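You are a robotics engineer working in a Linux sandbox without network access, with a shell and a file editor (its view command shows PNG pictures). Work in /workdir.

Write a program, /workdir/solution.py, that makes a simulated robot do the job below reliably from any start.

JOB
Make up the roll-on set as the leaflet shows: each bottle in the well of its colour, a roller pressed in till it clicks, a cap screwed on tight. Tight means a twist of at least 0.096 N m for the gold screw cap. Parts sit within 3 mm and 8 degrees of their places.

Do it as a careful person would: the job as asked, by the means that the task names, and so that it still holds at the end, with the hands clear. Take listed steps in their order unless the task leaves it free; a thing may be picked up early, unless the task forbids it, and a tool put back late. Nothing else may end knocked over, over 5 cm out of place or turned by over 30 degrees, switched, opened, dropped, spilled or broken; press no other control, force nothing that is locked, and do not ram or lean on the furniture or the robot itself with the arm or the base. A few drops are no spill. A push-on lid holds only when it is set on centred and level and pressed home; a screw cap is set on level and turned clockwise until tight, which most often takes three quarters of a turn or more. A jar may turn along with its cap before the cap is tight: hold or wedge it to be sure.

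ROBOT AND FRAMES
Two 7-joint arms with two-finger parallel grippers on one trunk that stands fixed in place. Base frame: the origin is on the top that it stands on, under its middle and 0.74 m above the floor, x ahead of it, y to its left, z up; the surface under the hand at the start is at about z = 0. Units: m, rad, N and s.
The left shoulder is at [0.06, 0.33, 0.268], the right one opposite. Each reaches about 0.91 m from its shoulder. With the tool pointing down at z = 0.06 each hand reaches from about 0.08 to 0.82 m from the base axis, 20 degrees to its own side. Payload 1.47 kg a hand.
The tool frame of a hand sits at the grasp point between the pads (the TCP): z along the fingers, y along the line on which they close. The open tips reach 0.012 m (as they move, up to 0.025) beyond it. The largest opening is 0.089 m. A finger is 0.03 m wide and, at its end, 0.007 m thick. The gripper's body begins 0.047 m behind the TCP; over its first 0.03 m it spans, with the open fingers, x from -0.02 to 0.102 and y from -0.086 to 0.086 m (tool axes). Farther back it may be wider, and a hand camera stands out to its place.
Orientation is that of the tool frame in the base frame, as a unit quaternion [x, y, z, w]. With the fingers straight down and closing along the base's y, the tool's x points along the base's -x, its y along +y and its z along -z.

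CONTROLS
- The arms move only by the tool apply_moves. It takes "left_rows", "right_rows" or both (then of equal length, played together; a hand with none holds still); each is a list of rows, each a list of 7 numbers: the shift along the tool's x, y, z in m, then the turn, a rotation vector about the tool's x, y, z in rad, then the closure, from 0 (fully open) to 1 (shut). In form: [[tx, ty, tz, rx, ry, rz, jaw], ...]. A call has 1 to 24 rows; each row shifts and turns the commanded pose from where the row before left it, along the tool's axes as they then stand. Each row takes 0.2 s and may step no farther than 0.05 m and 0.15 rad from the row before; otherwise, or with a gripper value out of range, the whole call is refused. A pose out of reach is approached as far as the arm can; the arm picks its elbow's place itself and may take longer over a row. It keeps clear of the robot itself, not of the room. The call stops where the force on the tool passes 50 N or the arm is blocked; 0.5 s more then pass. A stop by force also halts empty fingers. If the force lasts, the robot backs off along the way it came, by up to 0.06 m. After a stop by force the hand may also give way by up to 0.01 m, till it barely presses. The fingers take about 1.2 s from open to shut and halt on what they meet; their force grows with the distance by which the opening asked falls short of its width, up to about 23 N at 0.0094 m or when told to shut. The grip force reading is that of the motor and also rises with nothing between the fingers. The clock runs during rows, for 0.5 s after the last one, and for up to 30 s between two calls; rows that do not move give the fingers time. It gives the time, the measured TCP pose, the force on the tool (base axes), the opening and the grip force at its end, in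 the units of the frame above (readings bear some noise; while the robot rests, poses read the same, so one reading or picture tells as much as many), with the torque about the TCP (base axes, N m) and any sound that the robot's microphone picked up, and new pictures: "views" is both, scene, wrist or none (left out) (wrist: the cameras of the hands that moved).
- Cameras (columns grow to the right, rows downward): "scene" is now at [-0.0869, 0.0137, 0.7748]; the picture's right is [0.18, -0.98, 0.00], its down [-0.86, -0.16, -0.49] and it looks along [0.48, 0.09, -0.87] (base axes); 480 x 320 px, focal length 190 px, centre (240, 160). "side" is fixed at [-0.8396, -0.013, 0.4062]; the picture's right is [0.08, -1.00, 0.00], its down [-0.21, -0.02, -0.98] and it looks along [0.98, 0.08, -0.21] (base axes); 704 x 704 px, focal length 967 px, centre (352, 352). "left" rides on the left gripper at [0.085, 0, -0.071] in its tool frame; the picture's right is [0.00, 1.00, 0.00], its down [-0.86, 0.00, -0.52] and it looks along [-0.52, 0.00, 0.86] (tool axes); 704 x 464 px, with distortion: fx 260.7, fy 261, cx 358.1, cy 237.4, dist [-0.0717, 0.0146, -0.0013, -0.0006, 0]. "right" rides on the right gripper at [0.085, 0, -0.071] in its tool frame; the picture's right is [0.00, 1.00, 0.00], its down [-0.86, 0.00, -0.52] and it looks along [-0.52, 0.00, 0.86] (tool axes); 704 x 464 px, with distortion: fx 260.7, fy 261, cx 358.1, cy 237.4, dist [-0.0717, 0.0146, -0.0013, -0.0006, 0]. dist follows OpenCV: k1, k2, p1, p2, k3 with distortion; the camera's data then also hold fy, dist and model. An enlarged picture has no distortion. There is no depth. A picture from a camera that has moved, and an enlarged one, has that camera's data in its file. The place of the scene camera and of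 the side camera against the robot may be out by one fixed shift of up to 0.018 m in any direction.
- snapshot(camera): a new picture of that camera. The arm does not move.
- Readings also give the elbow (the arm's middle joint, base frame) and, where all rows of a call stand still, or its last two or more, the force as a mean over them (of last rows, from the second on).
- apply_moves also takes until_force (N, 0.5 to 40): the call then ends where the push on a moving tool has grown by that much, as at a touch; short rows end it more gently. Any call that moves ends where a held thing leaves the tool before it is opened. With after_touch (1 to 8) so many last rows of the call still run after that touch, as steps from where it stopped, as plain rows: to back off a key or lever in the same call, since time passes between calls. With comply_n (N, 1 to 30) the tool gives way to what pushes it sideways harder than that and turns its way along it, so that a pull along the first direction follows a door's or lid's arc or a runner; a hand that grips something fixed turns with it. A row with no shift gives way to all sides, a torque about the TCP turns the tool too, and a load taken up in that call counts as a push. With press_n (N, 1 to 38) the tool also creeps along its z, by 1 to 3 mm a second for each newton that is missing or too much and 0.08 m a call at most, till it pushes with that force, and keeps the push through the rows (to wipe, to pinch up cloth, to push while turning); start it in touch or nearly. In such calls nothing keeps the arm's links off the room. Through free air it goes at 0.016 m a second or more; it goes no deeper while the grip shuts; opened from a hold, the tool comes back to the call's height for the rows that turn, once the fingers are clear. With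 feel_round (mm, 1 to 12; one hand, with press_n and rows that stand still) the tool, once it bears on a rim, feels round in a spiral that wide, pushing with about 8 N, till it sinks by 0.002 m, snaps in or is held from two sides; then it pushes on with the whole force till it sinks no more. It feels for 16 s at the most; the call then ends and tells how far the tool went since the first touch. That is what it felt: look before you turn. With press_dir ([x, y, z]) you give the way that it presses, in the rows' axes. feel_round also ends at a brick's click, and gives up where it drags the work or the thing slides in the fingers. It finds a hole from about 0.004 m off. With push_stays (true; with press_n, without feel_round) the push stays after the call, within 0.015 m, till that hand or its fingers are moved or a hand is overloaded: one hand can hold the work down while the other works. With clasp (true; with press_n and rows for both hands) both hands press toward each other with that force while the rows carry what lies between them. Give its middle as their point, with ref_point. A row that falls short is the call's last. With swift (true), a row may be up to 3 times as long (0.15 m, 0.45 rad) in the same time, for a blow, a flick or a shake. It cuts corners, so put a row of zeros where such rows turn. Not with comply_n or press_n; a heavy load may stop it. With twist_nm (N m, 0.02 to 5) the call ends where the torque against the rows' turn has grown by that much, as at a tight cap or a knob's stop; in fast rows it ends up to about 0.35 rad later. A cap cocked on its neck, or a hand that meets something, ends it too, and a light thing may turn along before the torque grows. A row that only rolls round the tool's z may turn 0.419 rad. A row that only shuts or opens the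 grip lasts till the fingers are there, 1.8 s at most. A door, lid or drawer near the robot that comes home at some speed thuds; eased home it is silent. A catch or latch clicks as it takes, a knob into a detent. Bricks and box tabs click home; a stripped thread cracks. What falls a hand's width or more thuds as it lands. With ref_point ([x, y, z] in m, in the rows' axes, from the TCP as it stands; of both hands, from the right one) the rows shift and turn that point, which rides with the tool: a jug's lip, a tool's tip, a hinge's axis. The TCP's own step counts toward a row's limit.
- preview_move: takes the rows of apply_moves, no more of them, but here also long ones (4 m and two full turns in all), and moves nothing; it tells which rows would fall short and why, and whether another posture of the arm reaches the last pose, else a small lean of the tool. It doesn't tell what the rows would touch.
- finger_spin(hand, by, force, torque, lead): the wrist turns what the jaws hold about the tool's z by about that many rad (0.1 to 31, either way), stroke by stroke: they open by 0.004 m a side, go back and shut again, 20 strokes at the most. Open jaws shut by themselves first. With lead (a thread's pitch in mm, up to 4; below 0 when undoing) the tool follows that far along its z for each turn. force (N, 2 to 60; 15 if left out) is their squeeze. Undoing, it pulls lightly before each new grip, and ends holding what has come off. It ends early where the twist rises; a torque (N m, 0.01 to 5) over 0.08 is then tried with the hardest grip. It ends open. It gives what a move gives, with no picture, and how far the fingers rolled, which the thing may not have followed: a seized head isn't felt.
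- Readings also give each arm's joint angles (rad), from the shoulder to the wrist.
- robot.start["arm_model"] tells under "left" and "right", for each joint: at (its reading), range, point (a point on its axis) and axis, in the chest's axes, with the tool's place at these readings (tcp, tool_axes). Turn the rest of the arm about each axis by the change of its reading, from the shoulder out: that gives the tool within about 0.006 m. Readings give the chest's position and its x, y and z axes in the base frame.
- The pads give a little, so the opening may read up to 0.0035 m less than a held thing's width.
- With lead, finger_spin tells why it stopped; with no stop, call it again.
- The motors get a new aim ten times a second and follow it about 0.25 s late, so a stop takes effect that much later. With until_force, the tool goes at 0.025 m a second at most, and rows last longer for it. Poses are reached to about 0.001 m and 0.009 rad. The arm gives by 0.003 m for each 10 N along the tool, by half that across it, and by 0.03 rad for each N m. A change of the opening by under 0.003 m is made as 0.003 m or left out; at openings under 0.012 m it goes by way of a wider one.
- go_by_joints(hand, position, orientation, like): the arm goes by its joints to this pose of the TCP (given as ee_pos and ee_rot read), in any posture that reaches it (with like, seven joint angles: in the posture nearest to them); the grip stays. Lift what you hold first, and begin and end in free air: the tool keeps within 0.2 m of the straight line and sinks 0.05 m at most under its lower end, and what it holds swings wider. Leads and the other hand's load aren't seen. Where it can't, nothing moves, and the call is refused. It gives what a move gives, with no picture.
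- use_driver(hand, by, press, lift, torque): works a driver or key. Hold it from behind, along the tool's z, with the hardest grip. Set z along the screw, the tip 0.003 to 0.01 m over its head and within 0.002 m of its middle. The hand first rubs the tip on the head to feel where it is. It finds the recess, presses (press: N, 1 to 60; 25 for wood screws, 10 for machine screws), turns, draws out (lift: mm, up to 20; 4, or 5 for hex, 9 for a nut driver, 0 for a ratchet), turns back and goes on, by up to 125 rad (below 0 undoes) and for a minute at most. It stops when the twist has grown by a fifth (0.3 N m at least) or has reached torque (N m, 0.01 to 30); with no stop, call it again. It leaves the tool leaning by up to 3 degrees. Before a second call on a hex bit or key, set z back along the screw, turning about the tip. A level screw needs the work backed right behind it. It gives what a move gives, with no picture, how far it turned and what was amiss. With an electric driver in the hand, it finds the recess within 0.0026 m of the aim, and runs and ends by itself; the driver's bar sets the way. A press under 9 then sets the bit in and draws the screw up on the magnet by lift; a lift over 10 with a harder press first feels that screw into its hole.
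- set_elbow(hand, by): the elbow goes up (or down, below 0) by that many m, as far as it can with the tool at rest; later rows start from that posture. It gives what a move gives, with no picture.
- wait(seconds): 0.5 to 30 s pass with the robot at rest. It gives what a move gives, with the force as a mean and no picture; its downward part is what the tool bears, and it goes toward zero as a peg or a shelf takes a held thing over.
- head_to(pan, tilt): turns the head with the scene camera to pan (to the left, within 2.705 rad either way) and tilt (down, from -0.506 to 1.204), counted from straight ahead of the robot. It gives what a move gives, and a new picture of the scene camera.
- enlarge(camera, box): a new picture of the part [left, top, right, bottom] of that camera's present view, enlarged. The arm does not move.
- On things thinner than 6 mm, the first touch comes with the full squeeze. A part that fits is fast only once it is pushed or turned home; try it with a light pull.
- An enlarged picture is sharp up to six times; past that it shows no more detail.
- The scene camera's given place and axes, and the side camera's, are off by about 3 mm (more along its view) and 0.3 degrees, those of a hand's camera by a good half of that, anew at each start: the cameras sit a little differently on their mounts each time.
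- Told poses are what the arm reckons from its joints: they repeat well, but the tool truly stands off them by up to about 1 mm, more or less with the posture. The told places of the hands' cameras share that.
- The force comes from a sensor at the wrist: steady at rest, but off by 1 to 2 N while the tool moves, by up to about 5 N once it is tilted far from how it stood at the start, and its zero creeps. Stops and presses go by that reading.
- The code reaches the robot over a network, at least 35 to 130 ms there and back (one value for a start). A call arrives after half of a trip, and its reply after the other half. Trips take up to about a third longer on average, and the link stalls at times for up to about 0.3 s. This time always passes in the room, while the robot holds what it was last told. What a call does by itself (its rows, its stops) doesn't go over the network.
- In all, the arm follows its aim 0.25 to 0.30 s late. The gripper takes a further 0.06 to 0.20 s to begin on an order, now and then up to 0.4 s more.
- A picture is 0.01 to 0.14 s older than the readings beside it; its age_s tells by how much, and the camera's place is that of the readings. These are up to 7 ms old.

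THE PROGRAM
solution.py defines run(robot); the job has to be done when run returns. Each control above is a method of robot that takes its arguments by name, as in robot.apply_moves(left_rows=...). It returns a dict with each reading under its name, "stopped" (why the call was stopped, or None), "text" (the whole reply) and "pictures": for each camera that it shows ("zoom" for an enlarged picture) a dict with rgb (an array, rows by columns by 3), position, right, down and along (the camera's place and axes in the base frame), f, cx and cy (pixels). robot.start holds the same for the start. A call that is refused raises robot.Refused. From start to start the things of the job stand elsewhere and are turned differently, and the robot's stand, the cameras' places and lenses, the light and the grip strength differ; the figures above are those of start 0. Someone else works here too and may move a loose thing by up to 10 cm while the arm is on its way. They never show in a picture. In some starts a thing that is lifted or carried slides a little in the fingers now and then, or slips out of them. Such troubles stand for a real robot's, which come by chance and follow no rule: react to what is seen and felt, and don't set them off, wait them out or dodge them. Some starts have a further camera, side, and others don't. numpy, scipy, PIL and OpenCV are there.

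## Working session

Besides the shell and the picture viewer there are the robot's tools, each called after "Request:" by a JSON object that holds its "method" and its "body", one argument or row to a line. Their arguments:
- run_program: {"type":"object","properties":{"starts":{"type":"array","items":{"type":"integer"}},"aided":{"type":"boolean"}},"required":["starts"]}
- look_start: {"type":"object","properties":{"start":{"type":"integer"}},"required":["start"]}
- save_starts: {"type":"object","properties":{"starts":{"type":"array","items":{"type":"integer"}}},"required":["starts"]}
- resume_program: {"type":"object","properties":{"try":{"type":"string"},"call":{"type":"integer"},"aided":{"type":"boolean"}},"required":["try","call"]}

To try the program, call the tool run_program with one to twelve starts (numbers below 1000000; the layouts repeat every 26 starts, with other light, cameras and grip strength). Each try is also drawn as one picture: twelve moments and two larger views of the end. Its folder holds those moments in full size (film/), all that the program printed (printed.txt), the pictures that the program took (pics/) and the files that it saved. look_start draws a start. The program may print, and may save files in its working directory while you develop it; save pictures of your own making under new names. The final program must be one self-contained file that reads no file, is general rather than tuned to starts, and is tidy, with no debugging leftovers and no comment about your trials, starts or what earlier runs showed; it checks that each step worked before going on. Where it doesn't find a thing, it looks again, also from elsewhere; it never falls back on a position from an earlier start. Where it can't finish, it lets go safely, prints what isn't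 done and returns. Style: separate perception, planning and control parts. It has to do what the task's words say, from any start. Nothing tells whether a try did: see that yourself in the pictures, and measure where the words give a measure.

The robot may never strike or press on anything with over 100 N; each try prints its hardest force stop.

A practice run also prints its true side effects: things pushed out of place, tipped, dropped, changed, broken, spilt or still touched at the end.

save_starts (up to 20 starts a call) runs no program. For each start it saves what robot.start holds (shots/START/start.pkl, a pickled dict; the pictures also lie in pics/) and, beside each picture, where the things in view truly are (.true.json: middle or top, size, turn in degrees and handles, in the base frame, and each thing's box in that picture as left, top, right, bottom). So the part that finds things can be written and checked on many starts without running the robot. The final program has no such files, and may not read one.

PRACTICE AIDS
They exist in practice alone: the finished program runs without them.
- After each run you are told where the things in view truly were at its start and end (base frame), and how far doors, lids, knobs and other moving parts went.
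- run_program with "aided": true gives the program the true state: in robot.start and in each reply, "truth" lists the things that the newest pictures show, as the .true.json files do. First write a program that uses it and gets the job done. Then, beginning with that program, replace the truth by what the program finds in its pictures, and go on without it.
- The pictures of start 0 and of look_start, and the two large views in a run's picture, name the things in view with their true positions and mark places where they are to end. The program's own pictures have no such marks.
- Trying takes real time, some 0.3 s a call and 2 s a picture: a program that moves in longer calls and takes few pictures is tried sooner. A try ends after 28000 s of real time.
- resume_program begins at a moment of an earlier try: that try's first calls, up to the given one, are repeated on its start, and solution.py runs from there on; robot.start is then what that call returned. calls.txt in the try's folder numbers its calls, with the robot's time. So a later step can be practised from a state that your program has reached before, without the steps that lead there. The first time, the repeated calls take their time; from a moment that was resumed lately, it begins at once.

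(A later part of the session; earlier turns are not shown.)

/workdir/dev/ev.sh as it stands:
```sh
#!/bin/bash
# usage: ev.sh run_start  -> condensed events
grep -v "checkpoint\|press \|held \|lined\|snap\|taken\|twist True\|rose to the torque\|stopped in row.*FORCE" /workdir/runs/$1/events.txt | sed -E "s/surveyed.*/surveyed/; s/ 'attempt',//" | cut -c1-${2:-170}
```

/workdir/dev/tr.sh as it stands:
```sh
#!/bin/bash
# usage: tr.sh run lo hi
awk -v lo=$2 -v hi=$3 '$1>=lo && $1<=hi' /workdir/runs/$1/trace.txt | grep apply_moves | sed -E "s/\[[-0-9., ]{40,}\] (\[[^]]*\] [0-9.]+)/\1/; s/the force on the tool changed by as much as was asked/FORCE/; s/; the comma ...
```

Request:
{"method": "run_program", "body": {
  "starts": [134,136,137,138,140,147,149,175],
  "aided": true
}}

```text
start 134: the program ran to its end; ended at 1187 s after 826 calls; force stops 0; side effects: none; picture: runs/053_start134/film.png
truly, at the start (base frame, m): purple roll-on bottle middle [0.505, 0.158, 0.033], turned -158.0 degrees; blue roll-on bottle middle [0.646, 0.266, 0.014], turned -17.0 degrees; green roll-on bottle middle [0.177, -0.099, 0.042], turned -77.0 degrees; red roll-on bottle middle [0.221, -0.049, 0.042], turned 114.0 degrees; roller ball insert middle [0.48, 0.262, 0.018], turned -108.0 degrees; roller ball insert middle [0.269, 0.196, 0.012], turned 130.0 degrees; roller ball insert middle [0.391, 0.047, 0.008], turned -32.0 degrees; roller ball insert middle [0.093, -0.169, 0.009], turned -39.0 degrees; gold screw cap middle [0.573, 0.504, 0.013], turned -107.0 degrees; gold screw cap middle [0.387, 0.406, 0.013], turned 157.0 degrees; gold screw cap middle [0.091, -0.044, 0.022], turned -50.0 degrees; gold screw cap middle [0.169, 0.14, 0.013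], turned 9.0 degrees; roll-on set leaflet middle [0.478, -0.081, 0.133], turned -140.0 degrees; marble oil stand middle [0.339, 0.134, 0.024], turned -135.0 degrees; roll-on board middle [0.339, 0.134, 0.011], turned -135.0 degrees
truly, at the end (base frame, m): purple roll-on bottle middle [0.407, 0.202, 0.052], turned 43.0 degrees; blue roll-on bottle middle [0.362, 0.157, 0.052], turned -137.0 degrees; green roll-on bottle middle [0.317, 0.112, 0.052], turned -45.0 degrees; red roll-on bottle middle [0.272, 0.066, 0.052], turned 133.0 degrees; roller ball insert middle [0.362, 0.157, 0.088], turned 31.0 degrees; roller ball insert middle [0.272, 0.066, 0.088], turned 69.0 degrees; roller ball insert middle [0.407, 0.202, 0.088], turned -76.0 degrees; roller ball insert middle [0.093, -0.169, 0.009], turned -39.0 degrees; gold screw cap middle [0.362, 0.157, 0.09], turned 169.0 degrees; gold screw cap middle [0.272, 0.066, 0.09], turned 47.0 degrees; gold screw cap middle [0.407, 0.202, 0.09], turned -134.0 degrees; gold screw cap middle [0.169, 0.14, 0.013], turned 9.0 degrees; roll-on set leaflet middle [0.478, -0.081, 0.133], turned -140.0 degrees; marble oil stand middle [0.34, 0.134, 0.024], turned -135.0 degrees; roll-on board middle [0.34, 0.134, 0.011], turned -135.0 degrees
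mode 2
#85 Setback: injected drop
#159 Setback: no green bottle was found
#284 Setback: no green bottle was found
#343 Setback: no green bottle was found
#403 Setback: no green bottle was found
#463 Setback: no green bottle was found
#572 Setback: injected drop
#733 Setback: injected drop
Not done - green: bottle, roller, cap
refusals 0
real 1770 s

start 136: the program ran to its end; ended at 1021 s after 573 calls; force stops 0; side effects: none; picture: runs/053_start136/film.png
truly, at the start (base frame, m): purple roll-on bottle middle [0.557, 0.177, 0.014], turned -104.0 degrees; blue roll-on bottle middle [0.617, 0.215, 0.014], turned -145.0 degrees; green roll-on bottle middle [0.148, -0.059, 0.042], turned -74.0 degrees; red roll-on bottle middle [0.416, 0.035, 0.014], turned 60.0 degrees; roller ball insert middle [0.445, 0.297, 0.024], turned -135.0 degrees; roller ball insert middle [0.611, 0.345, 0.018], turned -41.0 degrees; roller ball insert middle [0.213, 0.021, 0.018], turned 161.0 degrees; roller ball insert middle [0.083, -0.184, 0.009], turned 48.0 degrees; gold screw cap middle [0.513, 0.291, 0.022], turned 41.0 degrees; gold screw cap middle [0.556, 0.311, 0.022], turned 95.0 degrees; gold screw cap middle [0.085, -0.071, 0.025], turned -135.0 degrees; gold screw cap middle [0.134, -0.12, 0.025], turned -135.0 degrees; roll-on set leaflet middle [0.517, -0.047, 0.133], turned -135.0 degrees; marble oil stand middle [0.339, 0.134, 0.024], turned -135.0 degrees; roll-on board middle [0.339, 0.134, 0.011], turned -135.0 degrees
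truly, at the end (base frame, m): purple roll-on bottle middle [0.408, 0.202, 0.052], turned 133.0 degrees; blue roll-on bottle middle [0.362, 0.157, 0.052], turned 133.0 degrees; green roll-on bottle middle [0.317, 0.112, 0.052], turned -47.0 degrees; red roll-on bottle middle [0.272, 0.066, 0.052], turned 43.0 degrees; roller ball insert middle [0.272, 0.066, 0.088], turned 138.0 degrees; roller ball insert middle [0.317, 0.112, 0.088], turned -122.0 degrees; roller ball insert middle [0.362, 0.157, 0.088], turned -151.0 degrees; roller ball insert middle [0.408, 0.202, 0.088], turned 3.0 degrees; gold screw cap middle [0.362, 0.157, 0.09], turned -139.0 degrees; gold screw cap middle [0.317, 0.112, 0.09], turned -130.0 degrees; gold screw cap middle [0.408, 0.202, 0.09], turned -180.0 degrees; gold screw cap middle [0.272, 0.066, 0.09], turned -117.0 degrees; roll-on set leaflet middle [0.517, -0.047, 0.133], turned -135.0 degrees; marble oil stand middle [0.34, 0.134, 0.024], turned -135.0 degrees; roll-on board middle [0.34, 0.134, 0.011], turned -135.0 degrees
mode 0
#103 Setback: injected drop
#276 Setback: injected drop
#457 Setback: injected drop
The set is made up.
refusals 0
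real 1523 s

start 137: the program ran to its end; ended at 1137 s after 719 calls; force stops 0; side effects: none; picture: runs/053_start137/film.png
truly, at the start (base frame, m): purple roll-on bottle middle [0.451, 0.076, 0.014], turned -84.0 degrees; blue roll-on bottle middle [0.435, 0.399, 0.014], turned 30.0 degrees; green roll-on bottle middle [0.079, 0.067, 0.014], turned -97.0 degrees; red roll-on bottle middle [0.263, -0.045, 0.042], turned -162.0 degrees; roller ball insert middle [0.353, 0.009, 0.008], turned -111.0 degrees; roller ball insert middle [0.498, 0.431, 0.008], turned 165.0 degrees; roller ball insert middle [0.459, 0.17, 0.018], turned 154.0 degrees; roller ball insert middle [0.161, -0.059, 0.018], turned -132.0 degrees; gold screw cap middle [0.597, 0.458, 0.013], turned -9.0 degrees; gold screw cap middle [0.541, 0.356, 0.022], turned 77.0 degrees; gold screw cap middle [0.118, -0.075, 0.022], turned -177.0 degrees; gold screw cap middle [0.14, -0.132, 0.022], turned 48.0 degrees; roll-on set leaflet middle [0.53, -0.035, 0.133], turned -132.0 degrees; marble oil stand middle [0.339, 0.134, 0.024], turned -135.0 degrees; roll-on board middle [0.339, 0.134, 0.011], turned -135.0 degrees
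truly, at the end (base frame, m): purple roll-on bottle middle [0.408, 0.202, 0.052], turned 43.0 degrees; blue roll-on bottle middle [0.362, 0.157, 0.052], turned 133.0 degrees; green roll-on bottle middle [0.317, 0.112, 0.052], turned -137.0 degrees; red roll-on bottle middle [0.272, 0.067, 0.052], turned -137.0 degrees; roller ball insert middle [0.272, 0.067, 0.088], turned -122.0 degrees; roller ball insert middle [0.317, 0.112, 0.088], turned -16.0 degrees; roller ball insert middle [0.362, 0.157, 0.088], turned 147.0 degrees; roller ball insert middle [0.408, 0.202, 0.088], turned -120.0 degrees; gold screw cap middle [0.317, 0.112, 0.09], turned 81.0 degrees; gold screw cap middle [0.272, 0.067, 0.09], turned 42.0 degrees; gold screw cap middle [0.408, 0.202, 0.09], turned 51.0 degrees; gold screw cap middle [0.362, 0.157, 0.09], turned -133.0 degrees; marble oil stand middle [0.34, 0.134, 0.024], turned -135.0 degrees; roll-on board middle [0.34, 0.134, 0.011], turned -135.0 degrees; roll-on set leaflet middle [0.53, -0.035, 0.133], turned -132.0 degrees
mode 1
#104 Setback: injected drop
#264 Setback: the pale roller left the right hand
#378 Setback: injected drop
#581 Setback: injected drop
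The set is made up.
refusals 9
real 1709 s

start 138: the program ran to its end; ended at 1132 s after 658 calls; force stops 0; side effects: none; picture: runs/053_start138/film.png
truly, at the start (base frame, m): purple roll-on bottle middle [0.48, 0.182, 0.042], turned -27.0 degrees; blue roll-on bottle middle [0.591, 0.136, 0.014], turned 30.0 degrees; green roll-on bottle middle [0.181, 0.076, 0.014], turned -55.0 degrees; red roll-on bottle middle [0.418, -0.035, 0.014], turned -63.0 degrees; roller ball insert middle [0.373, -0.063, 0.008], turned 87.0 degrees; roller ball insert middle [0.561, 0.247, 0.017], turned -102.0 degrees; roller ball insert middle [0.274, -0.128, 0.008], turned -57.0 degrees; roller ball insert middle [0.231, 0.11, 0.008], turned 143.0 degrees; gold screw cap middle [0.692, 0.358, 0.013], turned 33.0 degrees; gold screw cap middle [0.517, 0.298, 0.022], turned 100.0 degrees; gold screw cap middle [0.164, 0.014, 0.018], turned 128.0 degrees; gold screw cap middle [0.197, -0.146, 0.022], turned -33.0 degrees; roll-on set leaflet middle [0.56, -0.077, 0.133], turned -135.0 degrees; marble oil stand middle [0.339, 0.064, 0.024], turned -135.0 degrees; roll-on board middle [0.339, 0.064, 0.011], turned -135.0 degrees
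truly, at the end (base frame, m): purple roll-on bottle middle [0.407, 0.131, 0.052], turned 43.0 degrees; blue roll-on bottle middle [0.362, 0.086, 0.052], turned -47.0 degrees; green roll-on bottle middle [0.317, 0.041, 0.052], turned -137.0 degrees; red roll-on bottle middle [0.272, -0.004, 0.052], turned -137.0 degrees; roller ball insert middle [0.317, 0.041, 0.088], turned 147.0 degrees; roller ball insert middle [0.272, -0.004, 0.088], turned -151.0 degrees; roller ball insert middle [0.407, 0.131, 0.088], turned -28.0 degrees; roller ball insert middle [0.362, 0.086, 0.088], turned -148.0 degrees; gold screw cap middle [0.362, 0.086, 0.09], turned 66.0 degrees; gold screw cap middle [0.317, 0.041, 0.09], turned 46.0 degrees; gold screw cap middle [0.407, 0.131, 0.09], turned 149.0 degrees; gold screw cap middle [0.272, -0.004, 0.09], turned 43.0 degrees; marble oil stand middle [0.34, 0.063, 0.024], turned -135.0 degrees; roll-on board middle [0.34, 0.063, 0.011], turned -135.0 degrees; roll-on set leaflet middle [0.56, -0.077, 0.133], turned -135.0 degrees
mode 2
#121 Setback: injected drop
#297 Setback: injected drop
#516 Setback: injected drop
The set is made up.
refusals 9
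real 1667 s

start 140: the program ran to its end; ended at 1418 s after 855 calls; force stops 0; side effects: none; picture: runs/053_start140/film.png
truly, at the start (base frame, m): purple roll-on bottle middle [0.465, 0.247, 0.042], turned 112.0 degrees; blue roll-on bottle middle [0.529, 0.317, 0.042], turned 165.0 degrees; green roll-on bottle middle [0.236, 0.22, 0.014], turned 32.0 degrees; red roll-on bottle middle [0.294, -0.068, 0.014], turned 8.0 degrees; roller ball insert middle [0.512, 0.176, 0.008], turned 103.0 degrees; roller ball insert middle [0.425, 0.343, 0.008], turned 81.0 degrees; roller ball insert middle [0.351, 0.023, 0.008], turned -107.0 degrees; roller ball insert middle [0.202, -0.133, 0.009], turned -122.0 degrees; gold screw cap middle [0.692, 0.386, 0.013], turned -164.0 degrees; gold screw cap middle [0.542, 0.408, 0.022], turned -156.0 degrees; gold screw cap middle [0.115, -0.168, 0.018], turned 174.0 degrees; gold screw cap middle [0.104, -0.065, 0.022], turned 8.0 degrees; roll-on set leaflet middle [0.475, -0.068, 0.133], turned -136.0 degrees; marble oil stand middle [0.339, 0.134, 0.024], turned -135.0 degrees; roll-on board middle [0.339, 0.134, 0.011], turned -135.0 degrees
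truly, at the end (base frame, m): purple roll-on bottle middle [0.408, 0.202, 0.052], turned 133.0 degrees; blue roll-on bottle middle [0.362, 0.157, 0.052], turned -137.0 degrees; green roll-on bottle middle [0.317, 0.112, 0.052], turned -137.0 degrees; red roll-on bottle middle [0.272, 0.066, 0.052], turned 133.0 degrees; roller ball insert middle [0.272, 0.066, 0.088], turned -95.0 degrees; roller ball insert middle [0.408, 0.202, 0.088], turned 118.0 degrees; roller ball insert middle [0.317, 0.112, 0.088], turned -15.0 degrees; roller ball insert middle [0.362, 0.157, 0.088], turned 104.0 degrees; gold screw cap middle [0.317, 0.112, 0.09], turned 67.0 degrees; gold screw cap middle [0.272, 0.066, 0.09], turned -159.0 degrees; gold screw cap middle [0.408, 0.202, 0.09], turned -131.0 degrees; gold screw cap middle [0.362, 0.157, 0.09], turned -102.0 degrees; roll-on set leaflet middle [0.475, -0.068, 0.133], turned -136.0 degrees; marble oil stand middle [0.34, 0.134, 0.024], turned -135.0 degrees; roll-on board middle [0.34, 0.134, 0.011], turned -135.0 degrees
mode 0
#130 Setback: injected drop
#288 Setback: injected drop
#538 Setback: the gold cap left the left hand
#623 Setback: the gold cap left the left hand
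#688 Setback: injected drop
The set is made up.
refusals 0
real 1968 s

start 147: the program ran to its end; ended at 2674 s after 2388 calls; force stops 0; side effects: none; picture: runs/053_start147/film.png
truly, at the start (base frame, m): purple roll-on bottle middle [0.497, 0.278, 0.042], turned 133.0 degrees; blue roll-on bottle middle [0.671, 0.389, 0.014], turned -27.0 degrees; green roll-on bottle middle [0.108, -0.197, 0.014], turned 58.0 degrees; red roll-on bottle middle [0.233, -0.028, 0.042], turned -143.0 degrees; roller ball insert middle [0.457, 0.239, 0.017], turned -104.0 degrees; roller ball insert middle [0.519, 0.402, 0.018], turned 169.0 degrees; roller ball insert middle [0.317, -0.024, 0.008], turned -47.0 degrees; gold screw cap middle [0.279, 0.202, 0.017], turned -174.0 degrees; gold screw cap middle [0.319, 0.247, 0.013], turned 132.0 degrees; gold screw cap middle [0.092, -0.105, 0.022], turned -45.0 degrees; gold screw cap middle [0.092, -0.047, 0.022], turned -118.0 degrees; roll-on set leaflet middle [0.55, -0.012, 0.133], turned -141.0 degrees; marble oil stand middle [0.339, 0.134, 0.024], turned -135.0 degrees; roll-on board middle [0.339, 0.134, 0.011], turned -135.0 degrees
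truly, at the end (base frame, m): purple roll-on bottle middle [0.408, 0.202, 0.052], turned 43.0 degrees; blue roll-on bottle middle [0.362, 0.157, 0.052], turned 43.0 degrees; green roll-on bottle middle [0.317, 0.112, 0.052], turned 43.0 degrees; red roll-on bottle middle [0.26, 0.266, 0.057], turned 135.0 degrees; roller ball insert middle [0.317, 0.112, 0.088], turned -140.0 degrees; gold screw cap middle [0.317, 0.112, 0.09], turned 28.0 degrees; gold screw cap middle [0.408, 0.202, 0.09], turned 107.0 degrees; gold screw cap middle [0.26, 0.266, 0.016], turned -61.0 degrees; gold screw cap middle [0.362, 0.157, 0.09], turned 43.0 degrees; marble oil stand middle [0.34, 0.134, 0.024], turned -135.0 degrees; roll-on board middle [0.34, 0.134, 0.011], turned -135.0 degrees; roll-on set leaflet middle [0.55, -0.012, 0.133], turned -141.0 degrees
mode 3
#427 Setback: the cap did not screw tight onto the red bottle
#926 Setback: there is nothing under the gold cap
#1081 Setback: the left hand missed the gold cap
#2160 Setback: no gold cap was found
#2219 Setback: no gold cap was found
#2279 Setback: no gold cap was found
#2339 Setback: no gold cap was found
Not done - red: cap
refusals 18
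real 4279 s

start 149: the program ran to its end; ended at 1092 s after 665 calls; force stops 0; side effects: none; picture: runs/053_start149/film.png
truly, at the start (base frame, m): purple roll-on bottle middle [0.479, 0.032, 0.014], turned -161.0 degrees; blue roll-on bottle middle [0.439, 0.334, 0.014], turned 17.0 degrees; green roll-on bottle middle [0.189, -0.091, 0.042], turned -14.0 degrees; red roll-on bottle middle [0.392, -0.026, 0.033], turned 149.0 degrees; roller ball insert middle [0.547, 0.171, 0.018], turned 41.0 degrees; roller ball insert middle [0.366, 0.183, 0.018], turned -54.0 degrees; roller ball insert middle [0.216, -0.051, 0.018], turned 140.0 degrees; roller ball insert middle [0.135, -0.063, 0.018], turned -169.0 degrees; gold screw cap middle [0.653, 0.275, 0.022], turned -32.0 degrees; gold screw cap middle [0.575, 0.217, 0.022], turned 111.0 degrees; gold screw cap middle [0.228, -0.15, 0.022], turned -110.0 degrees; gold screw cap middle [0.149, 0.081, 0.013], turned -55.0 degrees; roll-on set leaflet middle [0.589, -0.062, 0.133], turned -134.0 degrees; marble oil stand middle [0.375, 0.099, 0.024], turned -135.0 degrees; roll-on board middle [0.375, 0.099, 0.011], turned -135.0 degrees
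truly, at the end (base frame, m): purple roll-on bottle middle [0.443, 0.167, 0.052], turned 133.0 degrees; blue roll-on bottle middle [0.398, 0.122, 0.052], turned 133.0 degrees; green roll-on bottle middle [0.352, 0.076, 0.052], turned 133.0 degrees; red roll-on bottle middle [0.307, 0.031, 0.052], turned -137.0 degrees; roller ball insert middle [0.398, 0.122, 0.088], turned -123.0 degrees; roller ball insert middle [0.307, 0.031, 0.088], turned -116.0 degrees; roller ball insert middle [0.352, 0.076, 0.088], turned 68.0 degrees; roller ball insert middle [0.443, 0.167, 0.088], turned -150.0 degrees; gold screw cap middle [0.352, 0.076, 0.09], turned 52.0 degrees; gold screw cap middle [0.307, 0.031, 0.09], turned 43.0 degrees; gold screw cap middle [0.398, 0.122, 0.09], turned -137.0 degrees; gold screw cap middle [0.443, 0.167, 0.09], turned 90.0 degrees; marble oil stand middle [0.375, 0.099, 0.024], turned -135.0 degrees; roll-on board middle [0.375, 0.099, 0.011], turned -135.0 degrees; roll-on set leaflet middle [0.589, -0.062, 0.133], turned -134.0 degrees
mode 1
#92 Setback: injected drop
#296 Setback: injected drop
#512 Setback: injected drop
The set is made up.
refusals 0
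real 1572 s

start 175: the program ran to its end; ended at 2962 s after 2531 calls; force stops 0; side effects: none; picture: runs/053_start175/film.png
truly, at the start (base frame, m): purple roll-on bottle middle [0.479, 0.032, 0.014], turned -161.0 degrees; blue roll-on bottle middle [0.439, 0.334, 0.014], turned 17.0 degrees; green roll-on bottle middle [0.189, -0.091, 0.042], turned -14.0 degrees; red roll-on bottle middle [0.392, -0.026, 0.033], turned 149.0 degrees; roller ball insert middle [0.547, 0.171, 0.018], turned 41.0 degrees; roller ball insert middle [0.366, 0.183, 0.018], turned -54.0 degrees; roller ball insert middle [0.216, -0.051, 0.018], turned 140.0 degrees; roller ball insert middle [0.135, -0.063, 0.018], turned -169.0 degrees; gold screw cap middle [0.653, 0.275, 0.022], turned -32.0 degrees; gold screw cap middle [0.575, 0.217, 0.022], turned 111.0 degrees; gold screw cap middle [0.228, -0.15, 0.022], turned -110.0 degrees; gold screw cap middle [0.149, 0.081, 0.013], turned -55.0 degrees; roll-on set leaflet middle [0.589, -0.062, 0.133], turned -134.0 degrees; marble oil stand middle [0.375, 0.099, 0.024], turned -135.0 degrees; roll-on board middle [0.375, 0.099, 0.011], turned -135.0 degrees
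truly, at the end (base frame, m): purple roll-on bottle middle [0.444, 0.166, 0.052], turned 135.0 degrees; blue roll-on bottle middle [0.398, 0.121, 0.052], turned 135.0 degrees; green roll-on bottle middle [0.353, 0.076, 0.052], turned 135.0 degrees; red roll-on bottle middle [0.358, 0.289, 0.033], turned 1.0 degrees; roller ball insert middle [0.398, 0.121, 0.088], turned -123.0 degrees; roller ball insert middle [0.358, 0.289, 0.069], turned 15.0 degrees; roller ball insert middle [0.353, 0.076, 0.088], turned -138.0 degrees; roller ball insert middle [0.444, 0.166, 0.088], turned -147.0 degrees; gold screw cap middle [0.353, 0.076, 0.09], turned 54.0 degrees; gold screw cap middle [0.358, 0.289, 0.076], turned 165.0 degrees; gold screw cap middle [0.309, 0.029, 0.035], turned -165.0 degrees; gold screw cap middle [0.287, 0.243, 0.013], turned -137.0 degrees; marble oil stand middle [0.376, 0.098, 0.024], turned -135.0 degrees; roll-on board middle [0.375, 0.099, 0.011], turned -135.0 degrees; roll-on set leaflet middle [0.589, -0.062, 0.133], turned -134.0 degrees
mode 3
#244 Setback: the pale roller left the right hand
#462 Setback: the cap did not screw tight onto the red bottle
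#548 Setback: the cap fell off the red bottle
#1264 Setback: no gold cap could be taken up
#2061 Setback: the gold cap did not go into its place
#2172 Setback: the gold cap did not go into its place
#2281 Setback: the gold cap did not go into its place
#2388 Setback: the gold cap did not go into its place
#2498 Setback: the gold cap did not go into its place
Not done - red: cap; blue: cap; purple: cap
refusals 0
real 5183 s
```

```bash
cd /workdir/dev; ./ev.sh 053_start134 200 | sed -n 1,16p; ./tr.sh 053_start134 76 135 | cut -c1-200; echo; grep -n "spin\|twist\|INJ\|SETB" ../runs/053_start147/events.txt | head -12 | cut -c1-220; ./tr.sh 053_start147 412 440 | cut -c1-260; echo; grep -n "spin\|twist\|INJ\|SETB" ../runs/053_start175/events.txt | head -16 | cut -c1-220; ./tr.sh 053_start175 450 470 | cut -c1-260
```

```text
#56 t26 r85 surveyed
#56 t26 r85 STEP seat_bottle red
#56 t26 r85  pick red bottle right fit [ 0.22  -0.05   0.042] tilt 0 flat 1 cost 0.2 open 40 pitch 0 lean 0 back 0.08 
#72 t54 r122 STEP seat_bottle green
#72 t54 r122  pick green bottle right fit [ 0.176 -0.1    0.042] tilt 0 flat 1 cost 0.2 open 40 pitch 0 lean 0 back 0.08 
#84 t69 r143 INJECTED drop bottle 2
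#85 t70 r144 SETBACK injected drop ['attempt', 'seat_bottle', 'set_in', 'feel_in']
#127 t97 r199 surveyed
#127 t97 r199 STEP seat_bottle green
#127 t97 r199  pick green bottle left fit [0.317 0.112 0.052] tilt 0 flat 0 cost 0.3 open 40 pitch 0 lean 0 back 0.08 
#134 t116 r215   MISSED 0.04
#142 t132 r234 surveyed
#159 t152 r264 surveyed
#159 t152 r264 SETBACK no green bottle was found ['attempt', 'seat_bottle', 'set_in', 'fetch', 'choose', 'loose']
#200 t180 r316 surveyed
#200 t180 r316 STEP seat_bottle blue
76 58.1 right {[-0.0004, -0.0004, 0.03, 0.0009, -0.0019, -0.0019, 2, 0.55]} -> [0.1767, -0.099, 0.1193] [-0.3, -0.2, 0.0] 0.04 
77 60.8 right {[0.0, 0.0, 0.05, 0.0, 0.0, 0.0, 2, 0.55], 'until_force': 4} -> [0.1763, -0.0994, 0.0692] [-0.2, -0.2, 0.0] 0.04 
78 62.2 right {[0.0, 0.0, 0.0, 0.0, 0.0, 0.0, 1, 1.0]} -> [0.1761, -0.0995, 0.0692] [-0.2, 0.1, 0.2] 0.0282 
79 64.2 right {[0.0, 0.0, -0.08, 0.0, 0.0, 0.0, 7, 1.0]} -> [0.1772, -0.0994, 0.1489] [-0.2, 0.2, -1.0] 0.0282 
84 68.6 right {[-0.0004, -0.0004, 0.0542, -0.0023, 0.0116, 0.0024, 3, 1.0]} -> [0.3172, 0.1112, 0.1295] [-0.4, -0.1, -0.1] 0.0282 
85 69.8 right {[0.0, 0.0, 0.0, 0.0, 0.0, 0.0, 1, 0.55]} -> [0.3171, 0.1111, 0.1295] [-0.3, -0.1, 0.4] 0.04 
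87 72.2 left {[0.0, 0.0, 0.0, 0.0, 0.0, 0.0, 1, 0.0]} -> [0.495, 0.2188, 0.3199] [-0.5, -0.1, 0.3] 0.089 
89 74.8 right {[0.0, 0.0, 0.0, 0.0, 0.0, 0.0, 1, 0.41]} -> [0.3171, 0.111, 0.1294] [-0.5, -0.3, 0.0] 0.0518 
90 76.0 right {[-0.0, 0.0, -0.06, 0.0, 0.0, 0.0, 3, 0.41]} -> [0.3162, 0.1115, 0.1891] [-0.5, -0.2, -0.2] 0.0518 
128 102.3 left {[0.0, 0.0, 0.0, 0.0, 0.0, 0.0, 1, 0.55]} -> [0.4949, 0.2194, 0.3202] [-0.6, 0.1, 0.3] 0.04 
131 111.4 left {[-0.0, -0.0, 0.03, 0.0, 0.0, 0.0, 2, 0.55]} -> [0.3168, 0.1118, 0.1291] [-1.0, 0.0, 0.2] 0.04 
132 113.6 left {[0.0, 0.0, 0.05, 0.0, 0.0, 0.0, 3, 0.55], 'until_force': 4} -> [0.3172, 0.1119, 0.1006] [-0.7, 0.1, 0.3] 0.04 stopped in row 3 (left hand): FORCE
133 114.4 left {[0.0, 0.0, 0.0, 0.0, 0.0, 0.0, 1, 0.55]} -> [0.3164, 0.1113, 0.1005] [-0.2, 0.2, 0.1] 0.04 
134 115.6 left {[0.0004, 0.0003, -0.0587, 0.0037, 0.0015, -0.0012, 3, 0.55]} -> [0.3155, 0.1118, 0.1595] [-0.4, 0.4, 0.5] 0.04 

108:#410 t611 r968   finger_spin: the twist at the wrist rose to the torque asked for 
109:#410 t611 r968    spin 12.636 [ 0.5  0.8 -6.6]
110:#413 t614 r972 INJECTED loose cap
111:#413 t614 r972    twist False [0.02 0.05 0.16]
112:#414 t639 r996   finger_spin: the twist at the wrist rose to the torque asked for 
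113:#414 t639 r996    spin 2.775 [ 0.5  0.7 -7.3]
114:#417 t642 r1000 INJECTED loose cap
115:#417 t642 r1000    twist False [0.02 0.02 0.16]
116:#418 t667 r1026   finger_spin: the twist at the wrist rose to the torque asked for 
117:#418 t667 r1026    spin 2.845 [-0.1  0.4 -8.3]
118:#421 t670 r1030 INJECTED loose cap
119:#421 t670 r1030    twist False [0.05 0.02 0.17]
412 613.1 right {[0.0, 0.0, 0.0, 0.0, -0.0, 0.04, 1, 1.0]} -> [0.2711, 0.0662, 0.1144] [0.2, -0.5, 0.2] 0.0257 
413 613.9 right {[0.0, 0.0, 0.0, 0.0, -0.0, 0.04, 1, 1.0]} -> [0.2712, 0.0661, 0.1144] [0.4, -0.2, 0.2] 0.0257 
415 640.4 right {[0.0, 0.0, 0.0, 0.0, 0.0, 0.0, 1, 1.0]} -> [0.2711, 0.0661, 0.1137] [0.0, -0.2, -0.2] 0.0251 
416 641.2 right {[0.0, 0.0, 0.0, 0.0, -0.0, 0.04, 1, 1.0]} -> [0.2709, 0.0663, 0.1137] [-0.2, 0.0, 0.0] 0.0251 
417 642.0 right {[0.0, 0.0, 0.0, 0.0, 0.0, 0.04, 1, 1.0]} -> [0.2709, 0.0662, 0.1137] [0.1, -0.5, 0.1] 0.0251 
419 668.3 right {[0.0, 0.0, 0.0, 0.0, 0.0, 0.0, 1, 1.0]} -> [0.2705, 0.0658, 0.1127] [0.0, -0.4, -0.3] 0.0257 
420 669.1 right {[0.0, 0.0, 0.0, 0.0, -0.0, 0.04, 1, 1.0]} -> [0.2707, 0.0658, 0.1127] [0.2, -0.3, -0.2] 0.0257 
421 669.9 right {[0.0, 0.0, 0.0, -0.0, -0.0, 0.04, 1, 1.0]} -> [0.2706, 0.066, 0.1127] [0.1, -0.1, 0.1] 0.0257 
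423 696.1 right {[0.0, 0.0, 0.0, 0.0, 0.0, 0.0, 1, 1.0]} -> [0.2713, 0.0661, 0.1126] [0.1, 0.4, -0.3] 0.0257 
424 696.9 right {[0.0, 0.0, 0.0, -0.0, -0.0, 0.04, 1, 1.0]} -> [0.2714, 0.0662, 0.1126] [0.4, -0.1, -0.4] 0.0257 
425 697.7 right {[0.0, 0.0, 0.0, 0.0, 0.0, 0.04, 1, 1.0]} -> [0.2712, 0.0663, 0.1126] [0.5, -0.4, -0.1] 0.0251 
427 728.9 right {[0.0, 0.0, 0.0, 0.0, 0.0, 0.0, 1, 1.0]} -> [0.2722, 0.0666, 0.1203] [0.3, -0.2, -1.2] 0.0251 
429 731.7 left {[0.0, 0.0, 0.0, 0.0, 0.0, 0.0, 1, 0.46]} -> [0.3555, 0.382, 0.3296] [-0.6, -0.8, 0.1] 0.0481 
431 734.4 right {[0.0, 0.0, -0.06, 0.0, 0.0, 0.0, 3, 1.0]} -> [0.2722, 0.0665, 0.1808] [0.1, -0.4, -1.3] 0.0251 
440 748.0 right {[0.0, 0.0, 0.045, 0.0, 0.0, 0.0, 2, 1.0]} -> [0.248, 0.2847, 0.0864] [0.3, -2.0, 12.7] 0.0251 

59:#244 t352 r566 SETBACK the pale roller left the right hand ['attempt', 'press_roller', 'set_in', 'fetch', 'take_up', 'retreat', 'slide', 'settle']
115:#445 t688 r1068   finger_spin: the twist at the wrist rose to the torque asked for 
116:#445 t688 r1068    spin 12.27 [-2.6  1.3 -7.8]
117:#448 t691 r1073 INJECTED loose cap
118:#448 t691 r1073    twist False [0.02 0.02 0.14]
119:#449 t704 r1088   finger_spin: the twist at the wrist rose to the torque asked for 
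120:#449 t704 r1088    spin 0.192 [-2.6  1.1 -8.1]
121:#452 t706 r1093 INJECTED loose cap
122:#452 t706 r1093    twist False [0.02 0.04 0.2 ]
123:#453 t732 r1122   finger_spin: the twist at the wrist rose to the torque asked for 
124:#453 t732 r1122    spin 2.426 [-1.6  1.1 -8. ]
125:#456 t735 r1127 INJECTED loose cap
126:#456 t735 r1127    twist False [0.09 0.08 0.14]
127:#457 t748 r1142   finger_spin: the twist at the wrist rose to the torque asked for 
128:#457 t748 r1142    spin 0.471 [-2.   1.1 -7.8]
129:#460 t752 r1150 INJECTED loose cap
450 704.9 right {[0.0, 0.0, 0.0, 0.0, 0.0, 0.0, 1, 1.0]} -> [0.3057, 0.0308, 0.114] [0.2, -0.2, 0.8] 0.0256 
451 705.7 right {[0.0, 0.0, 0.0, 0.0, 0.0, 0.04, 1, 1.0]} -> [0.3059, 0.0307, 0.114] [0.1, 0.2, 0.7] 0.0256 
452 706.5 right {[0.0, 0.0, 0.0, -0.0, -0.0, 0.04, 1, 1.0]} -> [0.3058, 0.031, 0.114] [0.2, 0.3, 0.8] 0.0256 
454 733.3 right {[0.0, 0.0, 0.0, 0.0, 0.0, 0.0, 1, 1.0]} -> [0.3067, 0.0308, 0.1141] [0.3, -0.3, 0.5] 0.0256 
455 734.1 right {[0.0, 0.0, 0.0, 0.0, -0.0, 0.04, 1, 1.0]} -> [0.3066, 0.0309, 0.1141] [0.4, -0.1, 0.4] 0.0256 
456 734.9 right {[0.0, 0.0, 0.0, -0.0, -0.0, 0.04, 1, 1.0]} -> [0.3067, 0.0309, 0.1141] [0.5, -0.3, 0.2] 0.0256 
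458 749.8 right {[0.0, 0.0, 0.0, 0.0, 0.0, 0.0, 1, 1.0]} -> [0.3064, 0.0308, 0.1143] [-0.1, -0.4, 0.1] 0.0256 
459 750.6 right {[0.0, 0.0, 0.0, 0.0, -0.0, 0.04, 1, 1.0]} -> [0.3063, 0.0308, 0.1143] [0.2, -0.6, 0.2] 0.0256 
460 751.5 right {[0.0, 0.0, 0.0, -0.0, 0.0, 0.04, 1, 1.0]} -> [0.3063, 0.0307, 0.1144] [0.1, -0.6, 0.3] 0.0256 
462 815.4 right {[0.0, 0.0, 0.0, 0.0, 0.0, 0.0, 1, 1.0]} -> [0.3076, 0.0319, 0.1223] [0.2, -0.6, 0.1] 0.0256 
464 818.0 left {[0.0, 0.0, 0.0, 0.0, 0.0, 0.0, 1, 0.46]} -> [0.3551, 0.3822, 0.3298] [-0.1, 0.3, -0.1] 0.048 
466 820.8 right {[-0.0, -0.0, -0.06, 0.0, 0.0, 0.0, 3, 1.0]} -> [0.3069, 0.0316, 0.1829] [0.0, -0.3, -0.7] 0.0256 
```

```bash
cd /workdir/dev; grep -n "^42[2-7] " ../runs/053_start147/trace.txt | cut -c1-420; grep -n "^46[1-2] " ../runs/053_start175/trace.txt | cut -c1-420; sed -n 120,128p ../runs/053_start147/events.txt | cut -c1-250; sed -n 130,140p ../runs/053_start175/events.txt | cut -c1-250; grep -n "^42[2-7]\b" ../runs/053_start147/calls.txt | cut -c1-600; grep -n "^1[23][0-9] " ../runs/053_start134/trace.txt | cut -c1-250; ls ../runs/053_start134/pics | awk -F_ '$1>=86 && $1<=135' | tr '\n' ' '; grep -h "spin " ../runs/05[1]_*/events.txt ../runs/047_*/events.txt | awk '{print $5}' | sort -n | awk '{a[NR]=$1} END{print NR, a[1],a[2],a[3],a[4],a[5], a[int(NR/2)], a[NR-2],a[NR-1],a[NR]}'; grep -h "twist " ../runs/05[1]_*/events.txt ../runs/047_*/events.txt ../runs/03[789]_*/events.txt | grep -v finger_spin | awk '{print $5}' | sort | uniq -c
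```

```text
322:422 694.7 finger_spin right {'by': 15.079644737231, 'torque': 0.14, 'lead': 3.0} -> [0.2713, 0.0661, 0.1126] [1.56, 0.667, -0.737, 1.635, -2.639, -1.049, 0.232] [0.1, 0.1, -0.3] 0.0383 the twist at the wrist rose to the torque asked for
323:423 696.1 apply_moves right {'right_rows': [0.0, 0.0, 0.0, 0.0, 0.0, 0.0, 1, 1.0]} -> [0.2713, 0.0661, 0.1126] [1.56, 0.667, -0.737, 1.635, -2.639, -1.049, 0.232] [0.1, 0.4, -0.3] 0.0257 
324:424 696.9 apply_moves right {'right_rows': [0.0, 0.0, 0.0, -0.0, -0.0, 0.04, 1, 1.0]} -> [0.2714, 0.0662, 0.1126] [1.567, 0.672, -0.749, 1.635, -2.63, -1.051, 0.271] [0.4, -0.1, -0.4] 0.0257 
325:425 697.7 apply_moves right {'right_rows': [0.0, 0.0, 0.0, 0.0, 0.0, 0.04, 1, 1.0]} -> [0.2712, 0.0663, 0.1126] [1.573, 0.674, -0.756, 1.637, -2.625, -1.052, 0.297] [0.5, -0.4, -0.1] 0.0251 
326:426 728.1 finger_spin right {'by': -16.336281798666917, 'torque': 0.3, 'lead': -3.0} -> [0.2723, 0.0666, 0.1203] [1.147, 0.553, -0.099, 1.6, -3.079, -0.995, -2.651] [0.3, -0.3, -1.1] 0.0251 it has come off its thread and is still held
327:427 728.9 apply_moves right {'right_rows': [0.0, 0.0, 0.0, 0.0, 0.0, 0.0, 1, 1.0]} -> [0.2722, 0.0666, 0.1203] [1.147, 0.553, -0.099, 1.6, -3.079, -0.995, -2.651] [0.3, -0.2, -1.2] 0.0251 
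343:461 814.2 finger_spin right {'by': -16.336281798666917, 'torque': 0.3, 'lead': -3.0} -> [0.3076, 0.0319, 0.1223] [1.058, 0.506, -0.117, 1.67, -3.081, -0.965, -2.639] [0.1, -0.5, 0.0] 0.0384 
344:462 815.4 apply_moves right {'right_rows': [0.0, 0.0, 0.0, 0.0, 0.0, 0.0, 1, 1.0]} -> [0.3076, 0.0319, 0.1223] [1.058, 0.506, -0.117, 1.67, -3.081, -0.965, -2.639] [0.2, -0.6, 0.1] 0.0256 
#422 t695 r1056   finger_spin: the twist at the wrist rose to the torque asked for 
#422 t695 r1056    spin 3.019 [ 0.7  0.7 -8.4]
#425 t698 r1060 INJECTED loose cap
#425 t698 r1060    twist False [-0.01  0.04  0.15]
#426 t728 r1100   finger_spin: it has come off its thread and is still held 
#426 t728 r1100    spin 6.475 [ 1.7  1.2 -0.7]
#427 t729 r1102 SETBACK the cap did not screw tight onto the red bottle ['attempt', 'screw_cap']
#431 t734 r1110  lay down gold cap
#441 t749 r1135   apply_moves: stopped in row 2 (right hand): FORCE 
#460 t752 r1150    twist False [ 0.07 -0.01  0.23]
#461 t814 r1238    spin 12.409 [-0.7  2.2  0.2]
#462 t815 r1241 SETBACK the cap did not screw tight onto the red bottle ['attempt', 'screw_cap']
#466 t821 r1250  lay down gold cap
#477 t837 r1280   apply_moves: stopped in row 3 (right hand): FORCE 
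#508 t859 r1325 surveyed [('gold', [0.148, 0.081, 0.007], 94, 0), ('gold', [0.229, -0.151, 0.022], 90, 1), ('gold', [0.654, 0.276, 0.022], 90, 1)]
#508 t859 r1325 checkpoint 508 call 508
#508 t859 r1325 STEP screw_cap red
#508 t859 r1325  pick gold cap left pass [0.654 0.276 0.022] tilt 90 flat 1 cost 1.2 open 38 pitch 90 lean 0 back 0.08 
#512 t866 r1330   NOT AS THOUGHT flipped
#512 t866 r1330  pick gold cap right pass [ 0.229 -0.151  0.022] tilt 90 flat 1 cost 1.5 open 38 pitch 90 lean 15 back 0.08 
422:422 694.7 s finger_spin
423:423 696.1 s apply_moves
424:424 696.9 s apply_moves
425:425 697.7 s apply_moves
426:426 728.1 s finger_spin
427:427 728.9 s apply_moves
40:128 102.3 apply_moves left {'left_rows': [0.0, 0.0, 0.0, 0.0, 0.0, 0.0, 1, 0.55]} -> [0.4949, 0.2194, 0.3202] [0.305, -0.105, -0.052, 1.892, -0.009, 1.354, -0.527] [-0.6, 0.1, 0.3] 0.04 
41:129 108.3 go_by_joints right {'position': [0.32, -0.18, 0.33], 'like': [1.029, -0.664, -0.354, 2.287, -0.216, 1.49, -2.902]} -> [0.3193, -0.1804, 0.3298] [1.026, -0.667, -0.351, 2.29, -0.216, 1.487, -2.902] [0.1, -0.1, -0.2] 0.0518 
42:130 110.4 go_by_joints left {'position': [0.317, 0.112, 0.159], 'like': [0.682, -0.361, 0.022, 2.61, 0.01, 0.893, -1.658]} -> [0.3166, 0.1118, 0.1588] [0.675, -0.358, 0.03, 2.609, 0.01, 0.894, -1.66] [-0.1, 0.2, -0.1] 0.04 
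43:131 111.4 apply_moves left {'left_rows': [-0.0, -0.0, 0.03, 0.0, 0.0, 0.0, 2, 0.55]} -> [0.3168, 0.1118, 0.1291] [0.674, -0.297, 0.031, 2.653, 0.01, 0.789, -1.658] [-1.0, 0.0, 0.2] 0.04 
44:132 113.6 apply_moves left {'left_rows': [0.0, 0.0, 0.05, 0.0, 0.0, 0.0, 3, 0.55], 'until_force': 4} -> [0.3172, 0.1119, 0.1006] [0.672, -0.223, 0.033, 2.684, 0.009, 0.682, -1.658] [-0.7, 0.1, 0.3] 0.04 stopped in row 3 (left hand): the force on t
45:133 114.4 apply_moves left {'left_rows': [0.0, 0.0, 0.0, 0.0, 0.0, 0.0, 1, 0.55]} -> [0.3164, 0.1113, 0.1005] [0.674, -0.223, 0.035, 2.686, 0.009, 0.681, -1.655] [-0.2, 0.2, 0.1] 0.04 
46:134 115.6 apply_moves left {'left_rows': [0.0004, 0.0003, -0.0587, 0.0037, 0.0015, -0.0012, 3, 0.55]} -> [0.3155, 0.1118, 0.1595] [0.674, -0.368, 0.033, 2.616, 0.012, 0.89, -1.658] [-0.4, 0.4, 0.5] 0.04 
47:135 121.0 go_by_joints left {'position': [0.449, 0.308, 0.32], 'like': [0.086, -0.305, -0.025, 2.088, -0.008, 1.359, 2.422]} -> [0.4489, 0.3077, 0.3196] [0.051, -0.304, 0.003, 2.087, 0.005, 1.358, 2.412] [-0.1, 0.0, -0.1] 0.04 
48:137 124.0 go_by_joints right {'position': [0.18, 0.039, 0.32], 'like': [1.261, -0.309, -0.005, 2.092, -0.002, 1.359, -1.102]} -> [0.1796, 0.039, 0.3202] [1.223, -0.311, 0.03, 2.093, 0.009, 1.358, -1.112] [-0.1, -0.1, 0.1] 0.0518 
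49:139 128.2 go_by_joints left {'position': [0.495, 0.219, 0.32], 'like': [0.211, -0.105, 0.035, 1.893, 0.004, 1.354, -0.538]} -> [0.495, 0.2193, 0.3203] [0.304, -0.106, -0.051, 1.894, -0.007, 1.351, -0.531] [-0.5, -0.3, 0.2] 0.04 
093_zoom.json 093_zoom.png 094_zoom.json 094_zoom.png 105_left.json 105_left.png 108_right.json 108_right.png 110_left.json 110_left.png 111_zoom.json 111_zoom.png 112_zoom.json 112_zoom.png 113_zoom.json 113_zoom.png 114_zoom.json 114_zoom.png 115_zoom.json 115_zoom.png 117_right.json 117_right.png 118_zoom.json 118_zoom.png 119_zoom.json 119_zoom.png 120_zoom.json 120_zoom.png 121_zoom.json 121_zoom.png 122_zoom.json 122_zoom.png 125_left.json 125_left.png 126_zoom.json 126_zoom.png 127_zoom.json 127_zoom.png 128_zoom.json 128_zoom.png 129_zoom.json 129_zoom.png 130_zoom.json 130_zoom.png 131_zoom.json 131_zoom.png 132_zoom.json 132_zoom.png 133_zoom.json 133_zoom.png 135_right.json 135_right.png 96 12.008 12.095 12.095 12.113 12.113 12.305 12.601 12.636 12.671
    215 True
```

```bash
cd /workdir/runs/053_start134/pics; ls | awk -F_ '$1>=60 && $1<=150' | grep png | tr '\n' ' '; python3 - <<'E'
import json,glob
for f in sorted(glob.glob('*.json')):
    n=int(f.split('_')[0])
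    if 95<=n<=150 and 'true' in f: print(f)
from PIL import Image
ims=[Image.open(f) for f in ('105_left.png','108_right.png','135_right.png')]
print([i.size for i in ims])
W=Image.new('RGB',(704*2,464*2))
for k,i in enumerate(ims): W.paste(i,((k%2)*704,(k//2)*464))
W.save('/workdir/dev/m1.png')
E
sed -n 100,140p ../calls.txt | tr '\n' ';'
```

```text
060_zoom.png 064_zoom.png 071_zoom.png 072_zoom.png 084_zoom.png 093_zoom.png 094_zoom.png 105_left.png 108_right.png 110_left.png 111_zoom.png 112_zoom.png 113_zoom.png 114_zoom.png 115_zoom.png 117_right.png 118_zoom.png 119_zoom.png 120_zoom.png 121_zoom.png 122_zoom.png 125_left.png 126_zoom.png 127_zoom.png 128_zoom.png 129_zoom.png 130_zoom.png 131_zoom.png 132_zoom.png 133_zoom.png 135_right.png 136_zoom.png 138_zoom.png 139_zoom.png 140_zoom.png 141_zoom.png 142_zoom.png 143_zoom.png [(704, 464), (704, 464), (704, 464)]
100 86.3 s enlarge;101 86.4 s enlarge;102 87.3 s go_by_joints;103 87.3 s snapshot;104 87.5 s enlarge;105 87.6 s enlarge;106 87.7 s enlarge;107 87.8 s enlarge;108 87.9 s enlarge;109 92.0 s go_by_joints;110 92.1 s snapshot;111 92.3 s enlarge;112 92.3 s enlarge;113 92.4 s enlarge;114 92.5 s enlarge;115 92.6 s enlarge;116 92.7 s enlarge;117 92.8 s enlarge;118 92.9 s enlarge;119 96.9 s go_by_joints;120 97.0 s snapshot;121 97.2 s enlarge;122 97.2 s enlarge;123 97.3 s enlarge;124 97.4 s enlarge;125 97.5 s enlarge;126 97.6 s enlarge;127 97.7 s enlarge;128 102.3 s apply_moves;129 108.3 s go_by_joints;130 110.4 s go_by_joints;131 111.4 s apply_moves;132 113.6 s apply_moves;133 114.4 s apply_moves;134 115.6 s apply_moves;135 121.0 s go_by_joints;136 121.1 s snapshot;137 124.0 s go_by_joints;138 124.0 s snapshot;139 128.2 s go_by_joints;140 128.3 s snapshot;
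```

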